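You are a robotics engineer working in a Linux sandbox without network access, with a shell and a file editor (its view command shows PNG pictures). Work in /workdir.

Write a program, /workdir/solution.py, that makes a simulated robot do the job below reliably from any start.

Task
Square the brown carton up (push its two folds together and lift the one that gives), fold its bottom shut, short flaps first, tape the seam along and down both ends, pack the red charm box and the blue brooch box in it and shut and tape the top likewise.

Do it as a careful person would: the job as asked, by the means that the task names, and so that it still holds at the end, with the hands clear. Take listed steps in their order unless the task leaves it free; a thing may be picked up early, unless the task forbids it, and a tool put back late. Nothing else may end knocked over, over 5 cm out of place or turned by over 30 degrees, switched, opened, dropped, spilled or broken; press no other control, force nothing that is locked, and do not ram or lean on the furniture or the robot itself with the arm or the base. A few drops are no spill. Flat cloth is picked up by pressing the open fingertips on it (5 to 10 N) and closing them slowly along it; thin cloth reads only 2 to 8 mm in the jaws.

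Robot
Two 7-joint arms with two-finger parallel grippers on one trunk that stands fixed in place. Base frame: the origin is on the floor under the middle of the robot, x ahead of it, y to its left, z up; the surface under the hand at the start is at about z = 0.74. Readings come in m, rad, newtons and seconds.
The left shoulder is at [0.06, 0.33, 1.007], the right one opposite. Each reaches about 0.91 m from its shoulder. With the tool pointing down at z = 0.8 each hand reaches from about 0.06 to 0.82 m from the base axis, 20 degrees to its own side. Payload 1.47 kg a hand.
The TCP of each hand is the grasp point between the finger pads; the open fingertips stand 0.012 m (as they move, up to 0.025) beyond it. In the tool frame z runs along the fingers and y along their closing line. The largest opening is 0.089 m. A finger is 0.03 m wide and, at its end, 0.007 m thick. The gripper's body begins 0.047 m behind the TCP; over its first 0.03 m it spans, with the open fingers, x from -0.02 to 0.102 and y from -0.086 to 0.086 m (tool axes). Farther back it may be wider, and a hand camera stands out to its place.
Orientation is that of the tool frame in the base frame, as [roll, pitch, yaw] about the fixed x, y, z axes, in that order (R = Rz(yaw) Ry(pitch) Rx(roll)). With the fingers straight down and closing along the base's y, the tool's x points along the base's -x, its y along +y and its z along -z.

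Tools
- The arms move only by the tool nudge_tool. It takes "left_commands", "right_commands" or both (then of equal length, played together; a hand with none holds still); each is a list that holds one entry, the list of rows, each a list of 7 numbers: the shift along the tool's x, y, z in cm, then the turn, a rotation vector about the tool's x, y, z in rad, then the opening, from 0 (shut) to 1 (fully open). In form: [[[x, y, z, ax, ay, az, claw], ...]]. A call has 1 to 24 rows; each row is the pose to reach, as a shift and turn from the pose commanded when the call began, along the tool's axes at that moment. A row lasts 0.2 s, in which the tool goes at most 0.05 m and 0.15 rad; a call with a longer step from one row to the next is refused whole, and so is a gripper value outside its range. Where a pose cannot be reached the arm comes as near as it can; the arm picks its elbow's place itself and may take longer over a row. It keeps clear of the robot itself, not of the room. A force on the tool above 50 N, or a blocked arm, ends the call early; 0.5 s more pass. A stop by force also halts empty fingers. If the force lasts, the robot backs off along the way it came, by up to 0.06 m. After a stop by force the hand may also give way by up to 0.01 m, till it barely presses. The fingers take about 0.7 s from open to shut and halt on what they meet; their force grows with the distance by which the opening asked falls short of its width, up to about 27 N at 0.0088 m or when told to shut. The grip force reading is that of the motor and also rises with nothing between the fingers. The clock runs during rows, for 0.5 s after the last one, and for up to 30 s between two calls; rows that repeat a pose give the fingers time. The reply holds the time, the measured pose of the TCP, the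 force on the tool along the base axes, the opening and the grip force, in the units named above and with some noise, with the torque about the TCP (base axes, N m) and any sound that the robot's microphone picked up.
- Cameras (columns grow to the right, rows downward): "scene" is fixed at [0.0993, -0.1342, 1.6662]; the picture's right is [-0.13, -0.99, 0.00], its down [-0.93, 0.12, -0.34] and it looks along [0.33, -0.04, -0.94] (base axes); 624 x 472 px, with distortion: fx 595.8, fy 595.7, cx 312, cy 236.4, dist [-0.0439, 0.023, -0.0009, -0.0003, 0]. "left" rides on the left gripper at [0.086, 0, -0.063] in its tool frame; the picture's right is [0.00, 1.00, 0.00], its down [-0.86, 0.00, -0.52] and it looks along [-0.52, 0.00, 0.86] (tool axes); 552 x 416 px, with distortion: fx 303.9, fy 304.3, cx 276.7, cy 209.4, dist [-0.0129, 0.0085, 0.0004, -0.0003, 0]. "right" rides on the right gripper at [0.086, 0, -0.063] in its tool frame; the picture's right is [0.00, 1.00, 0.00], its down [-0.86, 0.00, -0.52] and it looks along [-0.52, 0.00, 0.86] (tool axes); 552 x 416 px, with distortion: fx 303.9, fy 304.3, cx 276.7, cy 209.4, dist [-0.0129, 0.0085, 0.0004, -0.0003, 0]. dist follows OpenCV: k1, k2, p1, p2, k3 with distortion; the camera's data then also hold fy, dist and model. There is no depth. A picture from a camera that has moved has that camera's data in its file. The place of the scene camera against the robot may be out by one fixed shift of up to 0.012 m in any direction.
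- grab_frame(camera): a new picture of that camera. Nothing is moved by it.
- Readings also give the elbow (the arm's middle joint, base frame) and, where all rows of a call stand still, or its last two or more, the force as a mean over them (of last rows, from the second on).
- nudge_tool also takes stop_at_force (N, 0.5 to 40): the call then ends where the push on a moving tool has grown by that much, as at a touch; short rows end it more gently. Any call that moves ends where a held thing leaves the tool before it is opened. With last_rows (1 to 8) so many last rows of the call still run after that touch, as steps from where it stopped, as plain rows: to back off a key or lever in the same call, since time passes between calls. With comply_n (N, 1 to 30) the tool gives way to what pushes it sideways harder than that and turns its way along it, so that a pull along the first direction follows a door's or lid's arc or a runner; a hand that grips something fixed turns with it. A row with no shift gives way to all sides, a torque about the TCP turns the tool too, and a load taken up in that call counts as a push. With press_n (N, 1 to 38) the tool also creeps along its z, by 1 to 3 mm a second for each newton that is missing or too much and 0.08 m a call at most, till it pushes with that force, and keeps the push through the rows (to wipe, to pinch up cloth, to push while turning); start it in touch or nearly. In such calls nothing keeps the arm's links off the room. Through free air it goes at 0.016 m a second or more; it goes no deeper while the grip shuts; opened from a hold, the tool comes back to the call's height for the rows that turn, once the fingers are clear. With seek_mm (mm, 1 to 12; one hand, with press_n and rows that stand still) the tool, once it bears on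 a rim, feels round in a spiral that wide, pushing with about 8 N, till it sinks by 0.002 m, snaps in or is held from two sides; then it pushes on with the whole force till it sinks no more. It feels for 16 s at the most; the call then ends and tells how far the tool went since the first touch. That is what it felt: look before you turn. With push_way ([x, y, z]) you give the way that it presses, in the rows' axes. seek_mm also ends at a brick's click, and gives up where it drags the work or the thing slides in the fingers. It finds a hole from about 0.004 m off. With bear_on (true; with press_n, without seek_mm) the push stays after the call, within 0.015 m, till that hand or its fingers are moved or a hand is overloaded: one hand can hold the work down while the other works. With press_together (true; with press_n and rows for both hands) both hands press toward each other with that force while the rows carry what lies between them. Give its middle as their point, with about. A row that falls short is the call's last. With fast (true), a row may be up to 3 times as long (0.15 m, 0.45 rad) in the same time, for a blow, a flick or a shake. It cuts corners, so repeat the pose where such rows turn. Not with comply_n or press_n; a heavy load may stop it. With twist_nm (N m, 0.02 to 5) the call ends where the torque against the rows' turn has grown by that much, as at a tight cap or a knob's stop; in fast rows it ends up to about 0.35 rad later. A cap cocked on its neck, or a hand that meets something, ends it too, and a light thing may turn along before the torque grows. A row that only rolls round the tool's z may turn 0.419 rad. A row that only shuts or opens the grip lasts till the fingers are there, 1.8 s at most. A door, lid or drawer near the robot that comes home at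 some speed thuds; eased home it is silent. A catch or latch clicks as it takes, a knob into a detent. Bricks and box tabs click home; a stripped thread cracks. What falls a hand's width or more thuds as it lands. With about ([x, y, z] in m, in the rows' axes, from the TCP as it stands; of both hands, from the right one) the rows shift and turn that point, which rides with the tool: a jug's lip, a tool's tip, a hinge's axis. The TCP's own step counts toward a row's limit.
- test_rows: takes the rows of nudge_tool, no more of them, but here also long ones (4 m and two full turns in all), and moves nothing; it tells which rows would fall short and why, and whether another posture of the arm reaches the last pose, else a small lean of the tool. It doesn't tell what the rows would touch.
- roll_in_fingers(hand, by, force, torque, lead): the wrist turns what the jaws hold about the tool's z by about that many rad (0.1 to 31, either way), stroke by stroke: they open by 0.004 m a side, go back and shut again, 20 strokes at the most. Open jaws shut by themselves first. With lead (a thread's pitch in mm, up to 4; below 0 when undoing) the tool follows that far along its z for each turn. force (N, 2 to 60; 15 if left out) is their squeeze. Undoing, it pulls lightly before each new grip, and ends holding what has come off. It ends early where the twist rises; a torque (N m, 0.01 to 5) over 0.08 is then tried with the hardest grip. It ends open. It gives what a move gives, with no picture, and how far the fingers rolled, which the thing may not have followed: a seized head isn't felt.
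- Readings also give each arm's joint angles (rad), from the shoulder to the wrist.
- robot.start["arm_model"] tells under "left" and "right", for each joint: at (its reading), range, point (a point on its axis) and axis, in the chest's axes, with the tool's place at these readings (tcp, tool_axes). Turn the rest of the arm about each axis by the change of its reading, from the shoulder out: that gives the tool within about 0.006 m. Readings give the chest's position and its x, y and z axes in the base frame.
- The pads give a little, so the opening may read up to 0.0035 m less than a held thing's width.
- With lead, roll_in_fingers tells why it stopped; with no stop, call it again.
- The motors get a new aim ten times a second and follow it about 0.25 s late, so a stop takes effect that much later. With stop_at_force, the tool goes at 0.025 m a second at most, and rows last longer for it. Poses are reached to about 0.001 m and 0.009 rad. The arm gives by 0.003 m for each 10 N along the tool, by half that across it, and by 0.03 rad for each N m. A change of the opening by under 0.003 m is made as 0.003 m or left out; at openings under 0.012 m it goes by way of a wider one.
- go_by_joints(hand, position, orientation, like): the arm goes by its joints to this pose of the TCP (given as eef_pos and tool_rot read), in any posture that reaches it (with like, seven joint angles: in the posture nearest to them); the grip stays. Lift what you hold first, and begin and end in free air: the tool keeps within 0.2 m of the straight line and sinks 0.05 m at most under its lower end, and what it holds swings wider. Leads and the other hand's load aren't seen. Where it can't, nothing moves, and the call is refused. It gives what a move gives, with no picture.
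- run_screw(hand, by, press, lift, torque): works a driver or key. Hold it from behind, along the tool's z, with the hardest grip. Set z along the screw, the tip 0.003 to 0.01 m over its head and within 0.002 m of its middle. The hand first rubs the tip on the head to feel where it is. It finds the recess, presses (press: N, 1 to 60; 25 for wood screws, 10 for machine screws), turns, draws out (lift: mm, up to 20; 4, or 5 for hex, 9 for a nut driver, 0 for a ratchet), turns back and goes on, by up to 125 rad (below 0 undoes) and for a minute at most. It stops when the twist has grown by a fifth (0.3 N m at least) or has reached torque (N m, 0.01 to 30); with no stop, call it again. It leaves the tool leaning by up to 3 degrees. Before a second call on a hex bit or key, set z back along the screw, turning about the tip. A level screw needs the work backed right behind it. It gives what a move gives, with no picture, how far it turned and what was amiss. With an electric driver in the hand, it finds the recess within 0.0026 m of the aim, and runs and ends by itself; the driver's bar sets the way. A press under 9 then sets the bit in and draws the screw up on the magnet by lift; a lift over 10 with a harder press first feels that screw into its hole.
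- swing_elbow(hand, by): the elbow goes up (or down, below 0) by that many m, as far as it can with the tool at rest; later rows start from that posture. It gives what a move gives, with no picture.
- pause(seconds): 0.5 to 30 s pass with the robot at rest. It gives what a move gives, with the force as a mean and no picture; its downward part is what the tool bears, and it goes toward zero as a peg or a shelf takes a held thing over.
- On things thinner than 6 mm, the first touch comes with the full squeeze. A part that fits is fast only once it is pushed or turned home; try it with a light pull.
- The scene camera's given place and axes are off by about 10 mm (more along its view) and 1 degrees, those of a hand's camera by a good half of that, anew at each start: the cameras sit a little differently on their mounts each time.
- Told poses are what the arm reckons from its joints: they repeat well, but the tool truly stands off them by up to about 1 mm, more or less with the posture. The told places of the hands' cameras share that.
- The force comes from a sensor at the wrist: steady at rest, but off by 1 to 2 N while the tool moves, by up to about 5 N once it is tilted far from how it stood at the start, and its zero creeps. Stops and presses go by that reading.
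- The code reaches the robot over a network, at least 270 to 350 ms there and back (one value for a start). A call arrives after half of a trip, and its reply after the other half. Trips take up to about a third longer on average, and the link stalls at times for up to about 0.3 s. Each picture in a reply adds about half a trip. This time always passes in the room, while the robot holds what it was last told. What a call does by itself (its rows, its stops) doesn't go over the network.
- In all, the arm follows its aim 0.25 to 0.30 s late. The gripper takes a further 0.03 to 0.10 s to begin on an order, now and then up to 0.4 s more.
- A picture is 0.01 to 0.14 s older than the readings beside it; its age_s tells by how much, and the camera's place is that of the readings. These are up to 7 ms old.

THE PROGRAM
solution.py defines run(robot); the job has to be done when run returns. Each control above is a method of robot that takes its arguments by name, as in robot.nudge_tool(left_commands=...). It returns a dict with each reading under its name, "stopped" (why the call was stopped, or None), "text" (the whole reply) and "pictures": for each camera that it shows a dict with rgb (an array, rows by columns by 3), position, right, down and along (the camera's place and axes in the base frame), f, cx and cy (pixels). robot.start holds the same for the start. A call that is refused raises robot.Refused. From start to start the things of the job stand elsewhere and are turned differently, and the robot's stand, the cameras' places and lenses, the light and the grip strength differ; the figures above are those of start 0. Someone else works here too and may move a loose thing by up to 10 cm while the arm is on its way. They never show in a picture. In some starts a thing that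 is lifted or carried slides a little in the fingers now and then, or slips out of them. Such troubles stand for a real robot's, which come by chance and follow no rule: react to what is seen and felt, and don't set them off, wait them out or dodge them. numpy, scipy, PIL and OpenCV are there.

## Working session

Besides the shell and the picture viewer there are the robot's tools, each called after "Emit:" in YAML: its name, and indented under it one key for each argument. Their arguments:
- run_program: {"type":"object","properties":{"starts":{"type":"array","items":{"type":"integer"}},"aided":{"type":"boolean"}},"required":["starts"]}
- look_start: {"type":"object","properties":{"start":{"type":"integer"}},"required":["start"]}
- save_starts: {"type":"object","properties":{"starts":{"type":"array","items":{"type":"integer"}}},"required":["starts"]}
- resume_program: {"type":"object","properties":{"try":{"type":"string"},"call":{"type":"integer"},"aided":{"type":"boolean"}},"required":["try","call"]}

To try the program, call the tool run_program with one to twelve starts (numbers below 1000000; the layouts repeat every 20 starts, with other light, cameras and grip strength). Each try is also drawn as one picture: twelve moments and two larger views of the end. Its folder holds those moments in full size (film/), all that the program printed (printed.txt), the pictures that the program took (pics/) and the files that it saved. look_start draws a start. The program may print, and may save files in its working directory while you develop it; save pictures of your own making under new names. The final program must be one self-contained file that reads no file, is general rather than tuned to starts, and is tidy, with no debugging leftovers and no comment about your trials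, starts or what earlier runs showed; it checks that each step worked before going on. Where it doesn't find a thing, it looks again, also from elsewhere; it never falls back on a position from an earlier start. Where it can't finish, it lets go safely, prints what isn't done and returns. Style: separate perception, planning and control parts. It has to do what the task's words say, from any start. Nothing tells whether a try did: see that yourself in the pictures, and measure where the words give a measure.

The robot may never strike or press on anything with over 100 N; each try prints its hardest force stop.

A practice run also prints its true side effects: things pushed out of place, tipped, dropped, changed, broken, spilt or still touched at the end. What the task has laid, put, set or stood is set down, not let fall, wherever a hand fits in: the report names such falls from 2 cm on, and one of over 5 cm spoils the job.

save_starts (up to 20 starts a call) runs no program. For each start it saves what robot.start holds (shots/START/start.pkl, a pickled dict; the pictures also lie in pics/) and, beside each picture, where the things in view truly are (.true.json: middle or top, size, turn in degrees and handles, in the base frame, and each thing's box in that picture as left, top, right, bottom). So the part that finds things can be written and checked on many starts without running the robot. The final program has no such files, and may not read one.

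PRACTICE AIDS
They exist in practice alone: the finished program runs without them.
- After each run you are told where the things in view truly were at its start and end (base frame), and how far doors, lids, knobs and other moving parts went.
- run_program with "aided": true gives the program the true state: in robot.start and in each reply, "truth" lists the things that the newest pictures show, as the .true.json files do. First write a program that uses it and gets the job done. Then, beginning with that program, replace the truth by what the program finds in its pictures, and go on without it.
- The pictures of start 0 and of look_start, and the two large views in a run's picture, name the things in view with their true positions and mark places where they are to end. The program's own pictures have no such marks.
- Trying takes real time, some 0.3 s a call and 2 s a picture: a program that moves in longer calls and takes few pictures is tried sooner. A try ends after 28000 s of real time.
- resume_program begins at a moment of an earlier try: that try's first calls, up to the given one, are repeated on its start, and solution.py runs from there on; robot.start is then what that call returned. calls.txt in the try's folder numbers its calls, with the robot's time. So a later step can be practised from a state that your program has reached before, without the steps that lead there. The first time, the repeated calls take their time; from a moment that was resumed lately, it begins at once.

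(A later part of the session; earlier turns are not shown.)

Emit:
run_program:
  starts: [283,284,285,286,287,288,291,292,295,299,300,302]

```text
start 283: the program ran to its end; ended at 1220 s after 655 calls; force stops 0; side effects: none; picture: runs/121_start283/film.png
truly, at the start (base frame, m): brown carton middle [0.545, -0.128, 0.742], turned -96.0 degrees; red charm box middle [0.623, 0.004, 0.755], turned -94.0 degrees; brown carton inside top [0.501, -0.124, 0.818], turned -96.0 degrees; blue brooch box middle [0.608, 0.129, 0.757], turned 67.0 degrees; brown carton back bottom flap middle [0.442, -0.269, 0.751], turned to 0.0 degrees (shut 90.0, open 0.0); brown carton left bottom flap middle [0.463, -0.09, 0.748], turned to 0.0 degrees (shut 90.0, open 0.0); brown carton back wall middle [0.53, -0.277, 0.751], turned to 178.0 degrees (shut 90.0, open 0.0); brown carton front bottom flap middle [0.457, -0.119, 0.742], turned to 0.0 degrees (shut 90.0, open 0.0); brown carton left wall middle [0.548, -0.098, 0.748], turned to 2.0 degrees (shut 90.0, open 0.0); brown carton back top flap middle [0.619, -0.286, 0.751], turned to 0.0 degrees (shut 90.0, open 0.0); brown carton left top flap middle [0.632, -0.106, 0.748], turned to 0.0 degrees (shut 90.0, open 0.0); brown carton front top flap middle [0.633, -0.137, 0.742], turned to 0.0 degrees (shut 90.0, open 0.0); red tape gun middle [0.543, -0.492, 0.769], turned -1.0 degrees
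truly, at the end (base frame, m): brown carton middle [0.504, -0.079, 0.792], turned 167.0 degrees; brown carton right top flap middle [0.451, 0.013, 0.839], turned to 90.0 degrees (shut 90.0, open 0.0); brown carton back top flap middle [0.524, 0.034, 0.843], turned to 90.3 degrees (shut 90.0, open 0.0); brown carton front top flap middle [0.512, -0.042, 0.843], turned to 90.3 degrees (shut 90.0, open 0.0); brown carton right wall middle [0.414, 0.02, 0.792], turned to 87.4 degrees (shut 90.0, open 0.0); brown carton left top flap middle [0.585, -0.021, 0.839], turned to 90.0 degrees (shut 90.0, open 0.0); brown carton back wall middle [0.532, 0.072, 0.792], turned to 92.6 degrees (shut 90.0, open 0.0)
truly, parts that move: brown carton back bottom flap turns from 90 (shut) to 0 (open) degrees: 0 at the start, -2.2 to 90.3 on the way, 90 at the end; brown carton left bottom flap turns from 90 (shut) to 0 (open) degrees: 0 at the start, 0 to 128.8 on the way, 89.7 at the end; brown carton back wall turns from 90 (shut) to 0 (open) degrees: 178 at the start, 45 to 178 on the way, 92.6 at the end; brown carton front bottom flap turns from 90 (shut) to 0 (open) degrees: 0 at the start, -1.2 to 90.7 on the way, 90.1 at the end; brown carton left wall turns from 90 (shut) to 0 (open) degrees: 2 at the start, 2 to 135 on the way, 87.4 at the end; brown carton back top flap turns from 90 (shut) to 0 (open) degrees: 0 at the start, 0 to 90.3 on the way, 90.3 at the end; brown carton left top flap turns from 90 (shut) to 0 (open) degrees: 0 at the start, 0 to 126.1 on the way, 90 at the end; brown carton front top flap turns from 90 (shut) to 0 (open) degrees: 0 at the start, -2.3 to 90.6 on the way, 90.3 at the end

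start 284: the program ran to its end; ended at 1186 s after 623 calls; force stops 0; side effects: none; picture: runs/121_start284/film.png
truly, at the start (base frame, m): brown carton middle [0.495, -0.067, 0.742], turned 13.0 degrees; red charm box middle [0.659, 0.211, 0.755], turned -99.0 degrees; brown carton inside top [0.505, -0.111, 0.818], turned 13.0 degrees; blue brooch box middle [0.507, 0.159, 0.757], turned -141.0 degrees; brown carton back top flap middle [0.621, 0.053, 0.751], turned to 0.0 degrees (shut 90.0, open 0.0); brown carton right top flap middle [0.651, 0.056, 0.744], turned to -0.0 degrees (shut 90.0, open 0.0); brown carton front top flap middle [0.475, 0.019, 0.742], turned to 0.0 degrees (shut 90.0, open 0.0); brown carton left top flap middle [0.447, 0.009, 0.748], turned to 0.0 degrees (shut 90.0, open 0.0); brown carton left wall middle [0.466, -0.074, 0.748], turned to 2.0 degrees (shut 90.0, open 0.0); brown carton left bottom flap middle [0.485, -0.157, 0.748], turned to 0.0 degrees (shut 90.0, open 0.0); brown carton back wall middle [0.641, -0.033, 0.751], turned to 178.0 degrees (shut 90.0, open 0.0); brown carton front bottom flap middle [0.515, -0.154, 0.742], turned to 0.0 degrees (shut 90.0, open 0.0); brown carton back bottom flap middle [0.661, -0.12, 0.751], turned to 0.0 degrees (shut 90.0, open 0.0); red tape gun middle [0.591, -0.352, 0.769], turned 9.0 degrees
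truly, at the end (base frame, m): brown carton middle [0.556, -0.178, 0.792], turned 152.0 degrees
truly, parts that move: brown carton back top flap turns from 90 (shut) to 0 (open) degrees: 0 at the start, -0.1 to 90.6 on the way, 90.3 at the end; brown carton right top flap turns from 90 (shut) to 0 (open) degrees: -0 at the start, -0 to 127 on the way, 90 at the end; brown carton front top flap turns from 90 (shut) to 0 (open) degrees: 0 at the start, -2.3 to 90.3 on the way, 90.3 at the end; brown carton left top flap turns from 90 (shut) to 0 (open) degrees: 0 at the start, 0 to 127.5 on the way, 90 at the end; brown carton left wall turns from 90 (shut) to 0 (open) degrees: 2 at the start, 2 to 135 on the way, 87.5 at the end; brown carton left bottom flap turns from 90 (shut) to 0 (open) degrees: 0 at the start, 0 to 128.6 on the way, 89.7 at the end; brown carton back wall turns from 90 (shut) to 0 (open) degrees: 178 at the start, 45 to 178 on the way, 92.5 at the end; brown carton front bottom flap turns from 90 (shut) to 0 (open) degrees: 0 at the start, -0.3 to 90.7 on the way, 90 at the end

start 285: the program ran to its end; ended at 1196 s after 645 calls; force stops 0; side effects: none; picture: runs/121_start285/film.png
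truly, at the start (base frame, m): brown carton middle [0.524, 0.029, 0.742], turned -59.0 degrees; red charm box middle [0.627, 0.24, 0.755], turned 77.0 degrees; brown carton inside top [0.486, 0.006, 0.818], turned -59.0 degrees; blue brooch box middle [0.431, 0.202, 0.757], turned -111.0 degrees; brown carton left bottom flap middle [0.436, 0.012, 0.748], turned to 0.0 degrees (shut 90.0, open 0.0); brown carton front bottom flap middle [0.448, -0.016, 0.742], turned to 0.0 degrees (shut 90.0, open 0.0); brown carton back bottom flap middle [0.524, -0.145, 0.751], turned to 0.0 degrees (shut 90.0, open 0.0); brown carton left wall middle [0.509, 0.055, 0.748], turned to 2.0 degrees (shut 90.0, open 0.0); brown carton back wall middle [0.601, -0.1, 0.751], turned to 178.0 degrees (shut 90.0, open 0.0); brown carton left top flap middle [0.582, 0.098, 0.748], turned to 0.0 degrees (shut 90.0, open 0.0); brown carton front top flap middle [0.601, 0.074, 0.742], turned to 0.0 degrees (shut 90.0, open 0.0); brown carton back top flap middle [0.677, -0.055, 0.751], turned to 0.0 degrees (shut 90.0, open 0.0)
truly, at the end (base frame, m): brown carton middle [0.557, -0.08, 0.792], turned 163.0 degrees; brown carton right top flap middle [0.511, 0.016, 0.839], turned to 90.0 degrees (shut 90.0, open 0.0); brown carton back top flap middle [0.585, 0.032, 0.843], turned to 90.3 degrees (shut 90.0, open 0.0)
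truly, parts that move: brown carton left bottom flap turns from 90 (shut) to 0 (open) degrees: 0 at the start, 0 to 127.1 on the way, 89.7 at the end; brown carton front bottom flap turns from 90 (shut) to 0 (open) degrees: 0 at the start, -2.4 to 90.7 on the way, 90.1 at the end; brown carton back bottom flap turns from 90 (shut) to 0 (open) degrees: 0 at the start, -0.8 to 90.3 on the way, 90.2 at the end; brown carton left wall turns from 90 (shut) to 0 (open) degrees: 2 at the start, 2 to 135 on the way, 87.4 at the end; brown carton back wall turns from 90 (shut) to 0 (open) degrees: 178 at the start, 45 to 178 on the way, 92.6 at the end; brown carton left top flap turns from 90 (shut) to 0 (open) degrees: 0 at the start, 0 to 128.6 on the way, 90 at the end; brown carton front top flap turns from 90 (shut) to 0 (open) degrees: 0 at the start, -2.2 to 90.6 on the way, 90.3 at the end; brown carton back top flap turns from 90 (shut) to 0 (open) degrees: 0 at the start, 0 to 90.3 on the way, 90.3 at the end

start 286: the program ran to its end; ended at 1136 s after 622 calls; force stops 0; side effects: none; picture: runs/121_start286/film.png
truly, at the start (base frame, m): brown carton middle [0.494, -0.018, 0.742], turned -98.0 degrees; red charm box middle [0.604, 0.224, 0.755], turned 6.0 degrees; brown carton inside top [0.45, -0.012, 0.818], turned -98.0 degrees; blue brooch box middle [0.35, 0.183, 0.757], turned -128.0 degrees; brown carton back wall middle [0.474, -0.167, 0.751], turned to 178.0 degrees (shut 90.0, open 0.0); brown carton back bottom flap middle [0.386, -0.155, 0.751], turned to 0.0 degrees (shut 90.0, open 0.0); brown carton back top flap middle [0.562, -0.178, 0.751], turned to 0.0 degrees (shut 90.0, open 0.0); brown carton front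 bottom flap middle [0.406, -0.006, 0.742], turned to 0.0 degrees (shut 90.0, open 0.0); brown carton left wall middle [0.498, 0.012, 0.748], turned to 2.0 degrees (shut 90.0, open 0.0); brown carton left bottom flap middle [0.414, 0.023, 0.748], turned to 0.0 degrees (shut 90.0, open 0.0); red tape gun middle [0.499, -0.37, 0.769], turned 9.0 degrees; brown carton front top flap middle [0.582, -0.03, 0.742], turned to 0.0 degrees (shut 90.0, open 0.0); brown carton left top flap middle [0.582, 0.0, 0.748], turned to 0.0 degrees (shut 90.0, open 0.0); carton leaflet middle [0.784, -0.069, 0.873], turned -86.0 degrees
truly, at the end (base frame, m): brown carton middle [0.523, 0.132, 0.792], turned -9.0 degrees; brown carton left top flap middle [0.446, 0.068, 0.839], turned to 90.0 degrees (shut 90.0, open 0.0); brown carton front top flap middle [0.517, 0.094, 0.843], turned to 90.3 degrees (shut 90.0, open 0.0); brown carton left wall middle [0.408, 0.073, 0.792], turned to 87.4 degrees (shut 90.0, open 0.0); brown carton back top flap middle [0.511, 0.017, 0.843], turned to 90.3 degrees (shut 90.0, open 0.0); red tape gun middle [0.494, -0.37, 0.769], turned 12.0 degrees; brown carton right top flap middle [0.581, 0.042, 0.839], turned to 90.0 degrees (shut 90.0, open 0.0)
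truly, parts that move: brown carton back wall turns from 90 (shut) to 0 (open) degrees: 178 at the start, 45 to 178 on the way, 92.6 at the end; brown carton back bottom flap turns from 90 (shut) to 0 (open) degrees: 0 at the start, -0.1 to 90.3 on the way, 90.1 at the end; brown carton back top flap turns from 90 (shut) to 0 (open) degrees: 0 at the start, -0.2 to 90.7 on the way, 90.3 at the end; brown carton front bottom flap turns from 90 (shut) to 0 (open) degrees: 0 at the start, -2.2 to 90.7 on the way, 90.1 at the end; brown carton left wall turns from 90 (shut) to 0 (open) degrees: 2 at the start, 2 to 135 on the way, 87.4 at the end; brown carton left bottom flap turns from 90 (shut) to 0 (open) degrees: 0 at the start, 0 to 126.7 on the way, 89.9 at the end; brown carton front top flap turns from 90 (shut) to 0 (open) degrees: 0 at the start, -2.2 to 90.3 on the way, 90.3 at the end; brown carton left top flap turns from 90 (shut) to 0 (open) degrees: 0 at the start, 0 to 127.8 on the way, 90 at the end

start 287: the program ran to its end; ended at 1108 s after 627 calls; force stops 0; side effects: none; picture: runs/121_start287/film.png
truly, at the start (base frame, m): brown carton middle [0.53, -0.108, 0.742], turned -94.0 degrees; red charm box middle [0.533, 0.141, 0.755], turned 62.0 degrees; brown carton inside top [0.485, -0.104, 0.818], turned -94.0 degrees; blue brooch box middle [0.403, 0.087, 0.757], turned 12.0 degrees; brown carton back bottom flap middle [0.431, -0.251, 0.751], turned to 0.0 degrees (shut 90.0, open 0.0); brown carton back wall middle [0.519, -0.257, 0.751], turned to 178.0 degrees (shut 90.0, open 0.0); brown carton front bottom flap middle [0.441, -0.101, 0.742], turned to 0.0 degrees (shut 90.0, open 0.0); brown carton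 left bottom flap middle [0.447, -0.071, 0.748], turned to 0.0 degrees (shut 90.0, open 0.0); brown carton back top flap middle [0.608, -0.264, 0.751], turned to 0.0 degrees (shut 90.0, open 0.0); brown carton left wall middle [0.532, -0.078, 0.748], turned to 2.0 degrees (shut 90.0, open 0.0); red tape gun middle [0.562, -0.443, 0.769], turned 7.0 degrees; brown carton front top flap middle [0.619, -0.114, 0.742], turned to 0.0 degrees (shut 90.0, open 0.0); brown carton left top flap middle [0.617, -0.084, 0.748], turned to 0.0 degrees (shut 90.0, open 0.0)
truly, at the end (base frame, m): brown carton middle [0.449, -0.104, 0.792], turned 30.0 degrees; brown carton left top flap middle [0.431, -0.202, 0.839], turned to 90.0 degrees (shut 90.0, open 0.0)
truly, parts that move: brown carton back bottom flap turns from 90 (shut) to 0 (open) degrees: 0 at the start, -2.3 to 90.3 on the way, 90.1 at the end; brown carton back wall turns from 90 (shut) to 0 (open) degrees: 178 at the start, 45 to 178 on the way, 92.6 at the end; brown carton front bottom flap turns from 90 (shut) to 0 (open) degrees: 0 at the start, 0 to 90.7 on the way, 90.1 at the end; brown carton left bottom flap turns from 90 (shut) to 0 (open) degrees: 0 at the start, 0 to 131.3 on the way, 89.9 at the end; brown carton back top flap turns from 90 (shut) to 0 (open) degrees: 0 at the start, -1.8 to 90.3 on the way, 90.2 at the end; brown carton left wall turns from 90 (shut) to 0 (open) degrees: 2 at the start, 2 to 135 on the way, 87.4 at the end; brown carton front top flap turns from 90 (shut) to 0 (open) degrees: 0 at the start, -0.7 to 90.7 on the way, 90.3 at the end; brown carton left top flap turns from 90 (shut) to 0 (open) degrees: 0 at the start, 0 to 128.3 on the way, 90 at the end

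start 288: the program ran to its end; ended at 1195 s after 663 calls; force stops 0; side effects: none; picture: runs/121_start288/film.png
truly, at the start (base frame, m): brown carton middle [0.466, -0.007, 0.742], turned -120.0 degrees; red charm box middle [0.63, 0.189, 0.755], turned -105.0 degrees; brown carton inside top [0.428, 0.016, 0.818], turned -120.0 degrees; blue brooch box middle [0.429, 0.218, 0.757], turned -57.0 degrees; brown carton left top flap middle [0.555, -0.024, 0.748], turned to 0.0 degrees (shut 90.0, open 0.0); brown carton front top flap middle [0.543, -0.052, 0.742], turned to 0.0 degrees (shut 90.0, open 0.0); brown carton back top flap middle [0.467, -0.181, 0.751], turned to 0.0 degrees (shut 90.0, open 0.0); brown carton left wall middle [0.482, 0.019, 0.748], turned to 2.0 degrees (shut 90.0, open 0.0); brown carton back wall middle [0.39, -0.136, 0.751], turned to 178.0 degrees (shut 90.0, open 0.0); brown carton left bottom flap middle [0.408, 0.062, 0.748], turned to 0.0 degrees (shut 90.0, open 0.0); brown carton right top flap middle [0.448, -0.205, 0.744], turned to -0.0 degrees (shut 90.0, open 0.0); brown carton right wall middle [0.375, -0.162, 0.744], turned to 2.0 degrees (shut 90.0, open 0.0); brown carton front bottom flap middle [0.39, 0.038, 0.742], turned to 0.0 degrees (shut 90.0, open 0.0); brown carton back bottom flap middle [0.314, -0.091, 0.751], turned to 0.0 degrees (shut 90.0, open 0.0); carton leaflet middle [0.754, -0.138, 0.873], turned -90.0 degrees; brown carton right bottom flap middle [0.302, -0.119, 0.744], turned to -0.0 degrees (shut 90.0, open 0.0)
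truly, at the end (base frame, m): brown carton middle [0.435, -0.21, 0.792], turned -138.0 degrees; brown carton right top flap middle [0.329, -0.199, 0.839], turned to 89.9 degrees (shut 90.0, open 0.0); brown carton front top flap middle [0.41, -0.182, 0.843], turned to 90.2 degrees (shut 90.0, open 0.0); red tape gun middle [0.447, -0.38, 0.769], turned 5.0 degrees; brown carton right wall middle [0.302, -0.226, 0.792], turned to 87.4 degrees (shut 90.0, open 0.0); brown carton back top flap middle [0.354, -0.128, 0.843], turned to 90.2 degrees (shut 90.0, open 0.0)
truly, parts that move: brown carton left top flap turns from 90 (shut) to 0 (open) degrees: 0 at the start, 0 to 127.7 on the way, 89.9 at the end; brown carton front top flap turns from 90 (shut) to 0 (open) degrees: 0 at the start, -2.2 to 90.3 on the way, 90.2 at the end; brown carton back top flap turns from 90 (shut) to 0 (open) degrees: 0 at the start, 0 to 90.7 on the way, 90.2 at the end; brown carton left wall turns from 90 (shut) to 0 (open) degrees: 2 at the start, 2 to 135 on the way, 87.4 at the end; brown carton back wall turns from 90 (shut) to 0 (open) degrees: 178 at the start, 45 to 178 on the way, 92.6 at the end; brown carton left bottom flap turns from 90 (shut) to 0 (open) degrees: 0 at the start, 0 to 126.7 on the way, 89.7 at the end; brown carton right top flap turns from 90 (shut) to 0 (open) degrees: -0 at the start, -0.1 to 128.4 on the way, 89.9 at the end; brown carton right wall turns from 90 (shut) to 0 (open) degrees: 2 at the start, 2 to 135 on the way, 87.4 at the end

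start 291: the program ran to its end; ended at 1172 s after 630 calls; force stops 0; side effects: none; picture: runs/121_start291/film.png
truly, at the start (base frame, m): brown carton middle [0.494, 0.012, 0.742], turned -84.0 degrees; red charm box middle [0.572, 0.202, 0.755], turned -132.0 degrees; brown carton inside top [0.45, 0.007, 0.818], turned -84.0 degrees; blue brooch box middle [0.422, 0.249, 0.757], turned -45.0 degrees; brown carton back bottom flap middle [0.422, -0.147, 0.751], turned to 0.0 degrees (shut 90.0, open 0.0); brown carton back wall middle [0.51, -0.137, 0.751], turned to 178.0 degrees (shut 90.0, open 0.0); brown carton front bottom flap middle [0.406, 0.002, 0.742], turned to 0.0 degrees (shut 90.0, open 0.0); brown carton back top flap middle [0.598, -0.128, 0.751], turned to 0.0 degrees (shut 90.0, open 0.0); brown carton left bottom flap middle [0.407, 0.033, 0.748], turned to 0.0 degrees (shut 90.0, open 0.0); brown carton left wall middle [0.491, 0.042, 0.748], turned to 2.0 degrees (shut 90.0, open 0.0); brown carton front top flap middle [0.583, 0.021, 0.742], turned to 0.0 degrees (shut 90.0, open 0.0); brown carton left top flap middle [0.576, 0.051, 0.748], turned to 0.0 degrees (shut 90.0, open 0.0); red tape gun middle [0.566, -0.346, 0.769], turned 11.0 degrees; carton leaflet middle [0.839, -0.027, 0.873], turned -84.0 degrees
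truly, at the end (base frame, m): brown carton middle [0.544, -0.013, 0.792], turned 171.0 degrees; brown carton right top flap middle [0.485, 0.076, 0.839], turned to 90.0 degrees (shut 90.0, open 0.0); brown carton back top flap middle [0.556, 0.102, 0.843], turned to 90.3 degrees (shut 90.0, open 0.0); brown carton right wall middle [0.448, 0.081, 0.792], turned to 87.4 degrees (shut 90.0, open 0.0); brown carton back wall middle [0.562, 0.14, 0.792], turned to 92.6 degrees (shut 90.0, open 0.0); brown carton front top flap middle [0.55, 0.025, 0.843], turned to 90.3 degrees (shut 90.0, open 0.0)
truly, parts that move: brown carton back bottom flap turns from 90 (shut) to 0 (open) degrees: 0 at the start, -1 to 90.7 on the way, 90.1 at the end; brown carton back wall turns from 90 (shut) to 0 (open) degrees: 178 at the start, 45 to 178 on the way, 92.6 at the end; brown carton front bottom flap turns from 90 (shut) to 0 (open) degrees: 0 at the start, -2.3 to 90.3 on the way, 90.1 at the end; brown carton back top flap turns from 90 (shut) to 0 (open) degrees: 0 at the start, -2.2 to 90.3 on the way, 90.3 at the end; brown carton left bottom flap turns from 90 (shut) to 0 (open) degrees: 0 at the start, 0 to 140.1 on the way, 89.7 at the end; brown carton left wall turns from 90 (shut) to 0 (open) degrees: 2 at the start, 2 to 135 on the way, 87.4 at the end; brown carton front top flap turns from 90 (shut) to 0 (open) degrees: 0 at the start, -0.1 to 90.3 on the way, 90.3 at the end; brown carton left top flap turns from 90 (shut) to 0 (open) degrees: 0 at the start, 0 to 127.2 on the way, 90 at the end

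start 292: the program ran to its end; ended at 1258 s after 671 calls; force stops 0; side effects: none; picture: runs/121_start292/film.png
truly, at the start (base frame, m): brown carton middle [0.522, -0.129, 0.742], turned -114.0 degrees; red charm box middle [0.547, 0.11, 0.755], turned 18.0 degrees; brown carton inside top [0.481, -0.111, 0.818], turned -114.0 degrees; blue brooch box middle [0.37, 0.041, 0.757], turned 8.0 degrees; brown carton back bottom flap middle [0.381, -0.231, 0.751], turned to 0.0 degrees (shut 90.0, open 0.0); brown carton back wall middle [0.462, -0.266, 0.751], turned to 178.0 degrees (shut 90.0, open 0.0); brown carton right bottom flap middle [0.372, -0.26, 0.744], turned to -0.0 degrees (shut 90.0, open 0.0); brown carton front bottom flap middle [0.441, -0.094, 0.742], turned to 0.0 degrees (shut 90.0, open 0.0); brown carton left bottom flap middle [0.456, -0.068, 0.748], turned to 0.0 degrees (shut 90.0, open 0.0); brown carton back top flap middle [0.544, -0.302, 0.751], turned to 0.0 degrees (shut 90.0, open 0.0); brown carton left wall middle [0.534, -0.102, 0.748], turned to 2.0 degrees (shut 90.0, open 0.0); brown carton front top flap middle [0.604, -0.165, 0.742], turned to 0.0 degrees (shut 90.0, open 0.0); brown carton left top flap middle [0.612, -0.136, 0.748], turned to 0.0 degrees (shut 90.0, open 0.0); red tape gun middle [0.454, -0.466, 0.769], turned -1.0 degrees; carton leaflet middle [0.76, -0.229, 0.873], turned -97.0 degrees
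truly, at the end (base frame, m): brown carton middle [0.433, -0.075, 0.792], turned 34.0 degrees; red tape gun middle [0.441, -0.474, 0.769], turned 2.0 degrees; brown carton front top flap middle [0.454, -0.106, 0.843], turned to 90.3 degrees (shut 90.0, open 0.0)
truly, parts that move: brown carton back bottom flap turns from 90 (shut) to 0 (open) degrees: 0 at the start, -0.6 to 90.3 on the way, 90.2 at the end; brown carton back wall turns from 90 (shut) to 0 (open) degrees: 178 at the start, 45 to 178 on the way, 92.6 at the end; brown carton right bottom flap turns from 90 (shut) to 0 (open) degrees: -0 at the start, -0 to 128.3 on the way, 89.7 at the end; brown carton front bottom flap turns from 90 (shut) to 0 (open) degrees: 0 at the start, -2.5 to 90.7 on the way, 90 at the end; brown carton left bottom flap turns from 90 (shut) to 0 (open) degrees: 0 at the start, 0 to 128.4 on the way, 89.8 at the end; brown carton back top flap turns from 90 (shut) to 0 (open) degrees: 0 at the start, 0 to 90.3 on the way, 90.3 at the end; brown carton left wall turns from 90 (shut) to 0 (open) degrees: 2 at the start, 2 to 135 on the way, 87.4 at the end; brown carton front top flap turns from 90 (shut) to 0 (open) degrees: 0 at the start, -2.3 to 90.7 on the way, 90.3 at the end

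start 295: the program ran to its end; ended at 1308 s after 692 calls; force stops 0; side effects: none; picture: runs/121_start295/film.png
truly, at the start (base frame, m): brown carton middle [0.447, -0.182, 0.742], turned -95.0 degrees; red charm box middle [0.649, 0.037, 0.755], turned -127.0 degrees; brown carton inside top [0.403, -0.179, 0.818], turned -95.0 degrees; blue brooch box middle [0.405, 0.05, 0.757], turned 0.0 degrees; brown carton back wall middle [0.435, -0.332, 0.751], turned to 178.0 degrees (shut 90.0, open 0.0); brown carton back bottom flap middle [0.346, -0.324, 0.751], turned to 0.0 degrees (shut 90.0, open 0.0); brown carton back top flap middle [0.523, -0.339, 0.751], turned to 0.0 degrees (shut 90.0, open 0.0); red tape gun middle [0.463, -0.548, 0.769], turned 4.0 degrees; brown carton front bottom flap middle [0.359, -0.175, 0.742], turned to 0.0 degrees (shut 90.0, open 0.0); brown carton left wall middle [0.45, -0.152, 0.748], turned to 2.0 degrees (shut 90.0, open 0.0); brown carton left bottom flap middle [0.365, -0.145, 0.748], turned to 0.0 degrees (shut 90.0, open 0.0); brown carton front top flap middle [0.536, -0.19, 0.742], turned to 0.0 degrees (shut 90.0, open 0.0); brown carton left top flap middle [0.535, -0.16, 0.748], turned to 0.0 degrees (shut 90.0, open 0.0); carton leaflet middle [0.757, -0.269, 0.873], turned -91.0 degrees
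truly, at the end (base frame, m): brown carton middle [0.425, -0.19, 0.792], turned 22.0 degrees; red tape gun middle [0.453, -0.547, 0.769], turned 7.0 degrees; brown carton front top flap middle [0.44, -0.225, 0.843], turned to 90.3 degrees (shut 90.0, open 0.0)
truly, parts that move: brown carton back wall turns from 90 (shut) to 0 (open) degrees: 178 at the start, 45 to 178 on the way, 92.3 at the end; brown carton back bottom flap turns from 90 (shut) to 0 (open) degrees: 0 at the start, -2.3 to 90.3 on the way, 90.1 at the end; brown carton back top flap turns from 90 (shut) to 0 (open) degrees: 0 at the start, -2.2 to 90.3 on the way, 90.2 at the end; brown carton front bottom flap turns from 90 (shut) to 0 (open) degrees: 0 at the start, 0 to 90.3 on the way, 90.1 at the end; brown carton left wall turns from 90 (shut) to 0 (open) degrees: 2 at the start, 2 to 135 on the way, 87.7 at the end; brown carton left bottom flap turns from 90 (shut) to 0 (open) degrees: 0 at the start, 0 to 119.4 on the way, 89.9 at the end; brown carton front top flap turns from 90 (shut) to 0 (open) degrees: 0 at the start, -1.4 to 90.3 on the way, 90.3 at the end; brown carton left top flap turns from 90 (shut) to 0 (open) degrees: 0 at the start, 0 to 126 on the way, 90 at the end
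Could not set it ready for packing yet: the carton has moved

start 299: the program ran to its end; ended at 1284 s after 669 calls; force stops 0; side effects: none; picture: runs/121_start299/film.png
truly, at the start (base frame, m): brown carton middle [0.44, -0.206, 0.742], turned -83.0 degrees; red charm box middle [0.503, 0.003, 0.755], turned 86.0 degrees; brown carton inside top [0.395, -0.211, 0.818], turned -83.0 degrees; blue brooch box middle [0.375, 0.026, 0.757], turned 56.0 degrees; brown carton back wall middle [0.458, -0.354, 0.751], turned to 178.0 degrees (shut 90.0, open 0.0); red tape gun middle [0.446, -0.53, 0.769], turned -1.0 degrees; brown carton back top flap middle [0.546, -0.343, 0.751], turned to 0.0 degrees (shut 90.0, open 0.0); brown carton back bottom flap middle [0.37, -0.365, 0.751], turned to 0.0 degrees (shut 90.0, open 0.0); brown carton front top flap middle [0.528, -0.195, 0.742], turned to 0.0 degrees (shut 90.0, open 0.0); brown carton left wall middle [0.436, -0.176, 0.748], turned to 2.0 degrees (shut 90.0, open 0.0); brown carton front bottom flap middle [0.351, -0.216, 0.742], turned to 0.0 degrees (shut 90.0, open 0.0); brown carton left top flap middle [0.52, -0.165, 0.748], turned to 0.0 degrees (shut 90.0, open 0.0); carton leaflet middle [0.767, -0.267, 0.873], turned -98.0 degrees; brown carton left bottom flap middle [0.352, -0.186, 0.748], turned to 0.0 degrees (shut 90.0, open 0.0)
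truly, at the end (base frame, m): brown carton middle [0.459, -0.131, 0.792], turned 28.0 degrees; red tape gun middle [0.441, -0.53, 0.769], turned 2.0 degrees; brown carton front top flap middle [0.477, -0.165, 0.843], turned to 90.3 degrees (shut 90.0, open 0.0)
truly, parts that move: brown carton back wall turns from 90 (shut) to 0 (open) degrees: 178 at the start, 45 to 178 on the way, 92.3 at the end; brown carton back top flap turns from 90 (shut) to 0 (open) degrees: 0 at the start, 0 to 90.3 on the way, 90.3 at the end; brown carton back bottom flap turns from 90 (shut) to 0 (open) degrees: 0 at the start, -2.8 to 90.3 on the way, 90.1 at the end; brown carton front top flap turns from 90 (shut) to 0 (open) degrees: 0 at the start, -2.2 to 90.3 on the way, 90.3 at the end; brown carton left wall turns from 90 (shut) to 0 (open) degrees: 2 at the start, 2 to 135 on the way, 87.7 at the end; brown carton front bottom flap turns from 90 (shut) to 0 (open) degrees: 0 at the start, -0.2 to 90.6 on the way, 90.2 at the end; brown carton left top flap turns from 90 (shut) to 0 (open) degrees: 0 at the start, 0 to 126.7 on the way, 90 at the end; brown carton left bottom flap turns from 90 (shut) to 0 (open) degrees: 0 at the start, 0 to 129.1 on the way, 89.9 at the end

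start 300: the program ran to its end; ended at 1248 s after 674 calls; force stops 0; side effects: none; picture: runs/121_start300/film.png
truly, at the start (base frame, m): brown carton middle [0.413, -0.212, 0.742], turned -109.0 degrees; red charm box middle [0.511, 0.015, 0.755], turned 173.0 degrees; brown carton inside top [0.371, -0.198, 0.818], turned -109.0 degrees; blue brooch box middle [0.338, -0.003, 0.757], turned 3.0 degrees; brown carton back top flap middle [0.449, -0.383, 0.751], turned to 0.0 degrees (shut 90.0, open 0.0); brown carton back wall middle [0.365, -0.354, 0.751], turned to 178.0 degrees (shut 90.0, open 0.0); brown carton front top flap middle [0.497, -0.241, 0.742], turned to 0.0 degrees (shut 90.0, open 0.0); brown carton left top flap middle [0.503, -0.211, 0.748], turned to 0.0 degrees (shut 90.0, open 0.0); brown carton left wall middle [0.423, -0.184, 0.748], turned to 2.0 degrees (shut 90.0, open 0.0); brown carton back bottom flap middle [0.281, -0.326, 0.751], turned to 0.0 degrees (shut 90.0, open 0.0); carton leaflet middle [0.668, -0.22, 0.873], turned -88.0 degrees; brown carton front bottom flap middle [0.329, -0.184, 0.742], turned to 0.0 degrees (shut 90.0, open 0.0); brown carton left bottom flap middle [0.342, -0.156, 0.748], turned to 0.0 degrees (shut 90.0, open 0.0); red tape gun middle [0.385, -0.55, 0.769], turned 1.0 degrees
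truly, at the end (base frame, m): brown carton middle [0.39, -0.146, 0.792], turned -154.0 degrees; brown carton back top flap middle [0.336, -0.043, 0.843], turned to 90.3 degrees (shut 90.0, open 0.0); brown carton left top flap middle [0.417, -0.048, 0.839], turned to 90.0 degrees (shut 90.0, open 0.0); brown carton front top flap middle [0.373, -0.111, 0.843], turned to 90.2 degrees (shut 90.0, open 0.0); brown carton right top flap middle [0.293, -0.106, 0.839], turned to 90.0 degrees (shut 90.0, open 0.0); brown carton back wall middle [0.32, -0.009, 0.792], turned to 91.5 degrees (shut 90.0, open 0.0); brown carton left wall middle [0.451, -0.031, 0.792], turned to 88.5 degrees (shut 90.0, open 0.0); red tape gun middle [0.389, -0.633, 0.769], turned -41.0 degrees; brown carton right wall middle [0.258, -0.123, 0.792], turned to 88.5 degrees (shut 90.0, open 0.0)
truly, parts that move: brown carton back top flap turns from 90 (shut) to 0 (open) degrees: 0 at the start, -2.3 to 90.9 on the way, 90.3 at the end; brown carton back wall turns from 90 (shut) to 0 (open) degrees: 178 at the start, 45 to 178 on the way, 91.5 at the end; brown carton front top flap turns from 90 (shut) to 0 (open) degrees: 0 at the start, 0 to 90.3 on the way, 90.2 at the end; brown carton left top flap turns from 90 (shut) to 0 (open) degrees: 0 at the start, 0 to 128.9 on the way, 90 at the end; brown carton left wall turns from 90 (shut) to 0 (open) degrees: 2 at the start, 2 to 135 on the way, 88.5 at the end; brown carton back bottom flap turns from 90 (shut) to 0 (open) degrees: 0 at the start, -2.3 to 90.7 on the way, 90 at the end; brown carton front bottom flap turns from 90 (shut) to 0 (open) degrees: 0 at the start, -0.6 to 90.3 on the way, 90 at the end; brown carton left bottom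 flap turns from 90 (shut) to 0 (open) degrees: 0 at the start, 0 to 129.4 on the way, 89.7 at the end
Could not tape the top yet: the right arm did not get through: stopped (right hand): the held thing left the tool; the commanded pose is now the measured one
Could not put the tape gun back yet: the hands have no room at the tape gun
Could not put the tape gun back yet: the hands have no room at the tape gun
Could not put the tape gun back yet: the hands have no room at the tape gun
Could not put the tape gun back yet: the hands have no room at the tape gun
Could not put the tape gun back yet: the hands have no room at the tape gun
Not done: put the tape gun back

start 302: the program ran to its end; ended at 1274 s after 667 calls; force stops 0; side effects: none; picture: runs/121_start302/film.png
truly, at the start (base frame, m): brown carton middle [0.363, -0.117, 0.742], turned -71.0 degrees; red charm box middle [0.615, 0.036, 0.755], turned 85.0 degrees; brown carton inside top [0.321, -0.131, 0.818], turned -71.0 degrees; blue brooch box middle [0.484, 0.072, 0.757], turned -131.0 degrees; brown carton left top flap middle [0.434, -0.061, 0.748], turned to 0.0 degrees (shut 90.0, open 0.0); brown carton back wall middle [0.412, -0.259, 0.751], turned to 178.0 degrees (shut 90.0, open 0.0); brown carton back bottom flap middle [0.327, -0.287, 0.751], turned to 0.0 degrees (shut 90.0, open 0.0); brown carton front top flap middle [0.447, -0.088, 0.742], turned to 0.0 degrees (shut 90.0, open 0.0); brown carton back top flap middle [0.496, -0.23, 0.751], turned to 0.0 degrees (shut 90.0, open 0.0); brown carton left wall middle [0.354, -0.088, 0.748], turned to 2.0 degrees (shut 90.0, open 0.0); red tape gun middle [0.389, -0.503, 0.769], turned -1.0 degrees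; brown carton front bottom flap middle [0.279, -0.145, 0.742], turned to 0.0 degrees (shut 90.0, open 0.0); brown carton left bottom flap middle [0.273, -0.116, 0.748], turned to 0.0 degrees (shut 90.0, open 0.0); carton leaflet middle [0.713, -0.245, 0.873], turned -94.0 degrees
truly, at the end (base frame, m): brown carton middle [0.415, -0.192, 0.792], turned 20.0 degrees; red tape gun middle [0.385, -0.502, 0.769], turned 1.0 degrees; brown carton left top flap middle [0.38, -0.285, 0.839], turned to 90.0 degrees (shut 90.0, open 0.0); brown carton back top flap middle [0.461, -0.298, 0.843], turned to 90.2 degrees (shut 90.0, open 0.0)
truly, parts that move: brown carton left top flap turns from 90 (shut) to 0 (open) degrees: 0 at the start, 0 to 127.2 on the way, 90 at the end; brown carton back wall turns from 90 (shut) to 0 (open) degrees: 178 at the start, 45 to 178 on the way, 92.6 at the end; brown carton back bottom flap turns from 90 (shut) to 0 (open) degrees: 0 at the start, -2.3 to 90.3 on the way, 90 at the end; brown carton front top flap turns from 90 (shut) to 0 (open) degrees: 0 at the start, 0 to 90.5 on the way, 90.3 at the end; brown carton back top flap turns from 90 (shut) to 0 (open) degrees: 0 at the start, -2.2 to 90.3 on the way, 90.2 at the end; brown carton left wall turns from 90 (shut) to 0 (open) degrees: 2 at the start, 2 to 135 on the way, 87.4 at the end; brown carton front bottom flap turns from 90 (shut) to 0 (open) degrees: 0 at the start, -0.2 to 90.7 on the way, 90.1 at the end; brown carton left bottom flap turns from 90 (shut) to 0 (open) degrees: 0 at the start, 0 to 126.9 on the way, 89.9 at the end
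Could not pack the blue box yet: the blue box has moved
```

```bash
cd /workdir; python3 dev/proof.py 121 proof121; python3 - <<'EOF'
import cv2,glob,numpy as np
im=cv2.imread('/workdir/runs/121_start300/film.png'); cv2.imwrite('/workdir/view/end300.png',im[600:])
EOF
sed -n 153,235p src/60_tactics.py; sed -n 231,245p src/55_skills.py; tail -12 runs/121_start300/calls.txt | tr '\n' '|'
```

```text
    def take_gun(self, gun, side="right"):
        if gun.upper_side < 1:
            return None
        return self.one_handed(gun, lambda seen: partial(gun_taking, seen), [()], sides=[side], seeds=60)

    def passing_place(self, home):
        """The gun at a free place near its own, where the left hand can put it and the right hand take it."""
        def free(there):
            return self.world.table.inset(there.roll_centre) > 0.05 and self.world.room_around(there) > 0.02

        return next((there for there in filter(free, places_around(home, (0, -25, -50, -75, 25)))
                     if worst([self.take_gun(there, side) for side in SIDES]) < HARD), None)

    def lead_gun(self, gun, there, ways, over):
        """Bring a fallen gun to a place; over tells whether one that is the wrong way up is tilted there."""
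        rest, tilts = gun.settled(), (20, 40, 58, 74) if over and gun.upper_side < 0 else (0,)
        spot = there if gun.upper_side else there.rolled(90 * np.sign(rest.pose.R[2, 1]))
        goal = rest.placed(spot.pose.p, there.yaw)
        course = righting_course(gun, goal, tilts)
        course.append(there if gun.upper_side >= 0 else course[-1].upsets()[-1] if over else goal)
        rolls = np.array([state.roll_centre for state in course[4:]])
        if self.world.table.inset(rolls).min() < 0.05 or not self.passes(course, 0.015):
            return None
        return self.one_handed(gun, lambda seen: partial(righting, righting_course(seen, goal, tilts)), ways,
                               course[-1], seeds=8)

    def gun_reaches(self, gun, holds, cants):
        """The ways in which a hand can get at one of some holds on a fallen gun, canted by one of some angles."""
        return [way for way in itertools.product(BOTH_WAYS, (0, 20, 40), holds, cants)
                if self.one_handed(gun, lambda seen: partial(gun_reaching, seen), [way], seeds=8)]

    def right_gun(self, gun, home):
        """Bring a fallen gun to lie where it can be taken, or a step nearer to that, or at least into the open."""
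        def best(places, ways, over=True, takeable=False):
            plans = filter(None, (self.lead_gun(gun, there, ways, over) for there in places if ways))
            return cheapest(itertools.islice((plan for plan in plans if not takeable or self.take_gun(plan.goal)), 4))

        def helps(there):
            return gun.upper_side < 1 or gun.propped or there.distance(gun) > 0.1

        def frees(there):
            return self.world.room_around(gun.settled().placed(there.pose.p, there.yaw)) > room + 0.03

        holds = HANDLE_HOLDS if gun.upper_side else {ROLL_HOLD}
        upright, room = self.gun_reaches(gun, holds, [0]), self.world.room_around(gun)
        any_way = upright or self.gun_reaches(gun, holds | HANDLE_HOLDS, (0, 15, -15))
        goals = places_around(home, (0, 25, -25))
        halts = [halt for by in (0, 45, -45, 90, -90, 135, -135, 180) for halt in places_around(home, [by])[::2]]
        steps = self.planner.random.normal(size=(400, 3)) * (0.12, 0.12, 60)
        nearby = sorted((home.placed(gun.pose.p, gun.yaw).moved(*step) for step in steps), key=home.distance)
        return (gun.upper_side >= 0 and best(goals + nearby, upright, takeable=True)
                or best(filter(helps, halts + nearby), upright)
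                or best(filter(frees, nearby), any_way, over=False))

    def put_back(self, thing, side, grasp, open_grip, near=None):
        return self.one_handed(thing, lambda seen: partial(putting_back, seen), [(grasp, open_grip)],
                               sides=[side], near=near, seeds=60)

    def take_box(self, box):
        if box.on_end:
            return None
        return self.one_handed(box, lambda seen: partial(box_taking, seen), EITHER, seeds=8)

    def lies_open(self, box):
        """Whether a box is well on the table, clear of everything, and can be taken."""
        clear = self.world.table.inset(box.skin()).min() > 0.01 and self.world.room_around(box) > 0.02
        return clear and worst([self.take_box(box)]) < HARD

    def lay_down(self, box):
        """Lay a box that stands on an end, lid up if possible, at the nearest place where it can then be taken."""
        def ways(upper_side):
            return list(itertools.product([upper_side], BOTH_WAYS, (30, 45, 60)))

        def reaching(*way):
            return {stage: laying_down(box, box, *way)[stage] for stage in ("hover", "near")}

        def lay(upper_side, there):
            goal = Box.lying(box.colour, upper_side).placed(there.pose.p, there.yaw - 90)
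            if not (self.lies_open(goal) and self.passes(self.slides(box, there))):
                return None
            return self.one_handed(box, lambda seen: partial(laying_down, seen, there), ways(upper_side), goal, seeds=8)

        upper_sides = [up for up in BOTH_WAYS if self.one_handed(box, lambda seen: reaching, ways(up), seeds=8)]
    grasp = gun.pose.inverse().carry(*reach["near"])
    *holds, last = (there.pose.carry(grasp).gripping(0.0) for there in course[1:])
    free = last.gripping(0.7 if tailward else 1.0)
    if tailward:
        leave = [free._replace(R=hold.R) for hold in reversed(holds[6:])]
    else:
        arc = ((0.012, 0.0), (0.05, 0.024), (0.1, 0.024))
        leave = [free.shifted(UP * rise - course[-1].pose.R[:, 2] * by) for by, rise in arc]
    return dict(reach, carry=[hold.shifted(UP * 0.003) for hold in holds], down=[last], release=[free],
                leave=[*leave, leave[-1].shifted(UP * 0.085)])


def putting_back(thing, grasp, open_grip):
    """Set a thing down where it is to lie, and let go of it."""
    free = grasp.gripping(open_grip)
663 1234.8 s grab_frame|664 1235.3 s grab_frame|665 1235.9 s grab_frame|666 1238.5 s grab_frame|667 1239.1 s grab_frame|668 1239.6 s grab_frame|669 1242.4 s grab_frame|670 1243.0 s grab_frame|671 1243.6 s grab_frame|672 1246.3 s grab_frame|673 1246.8 s grab_frame|674 1247.4 s grab_frame|
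```

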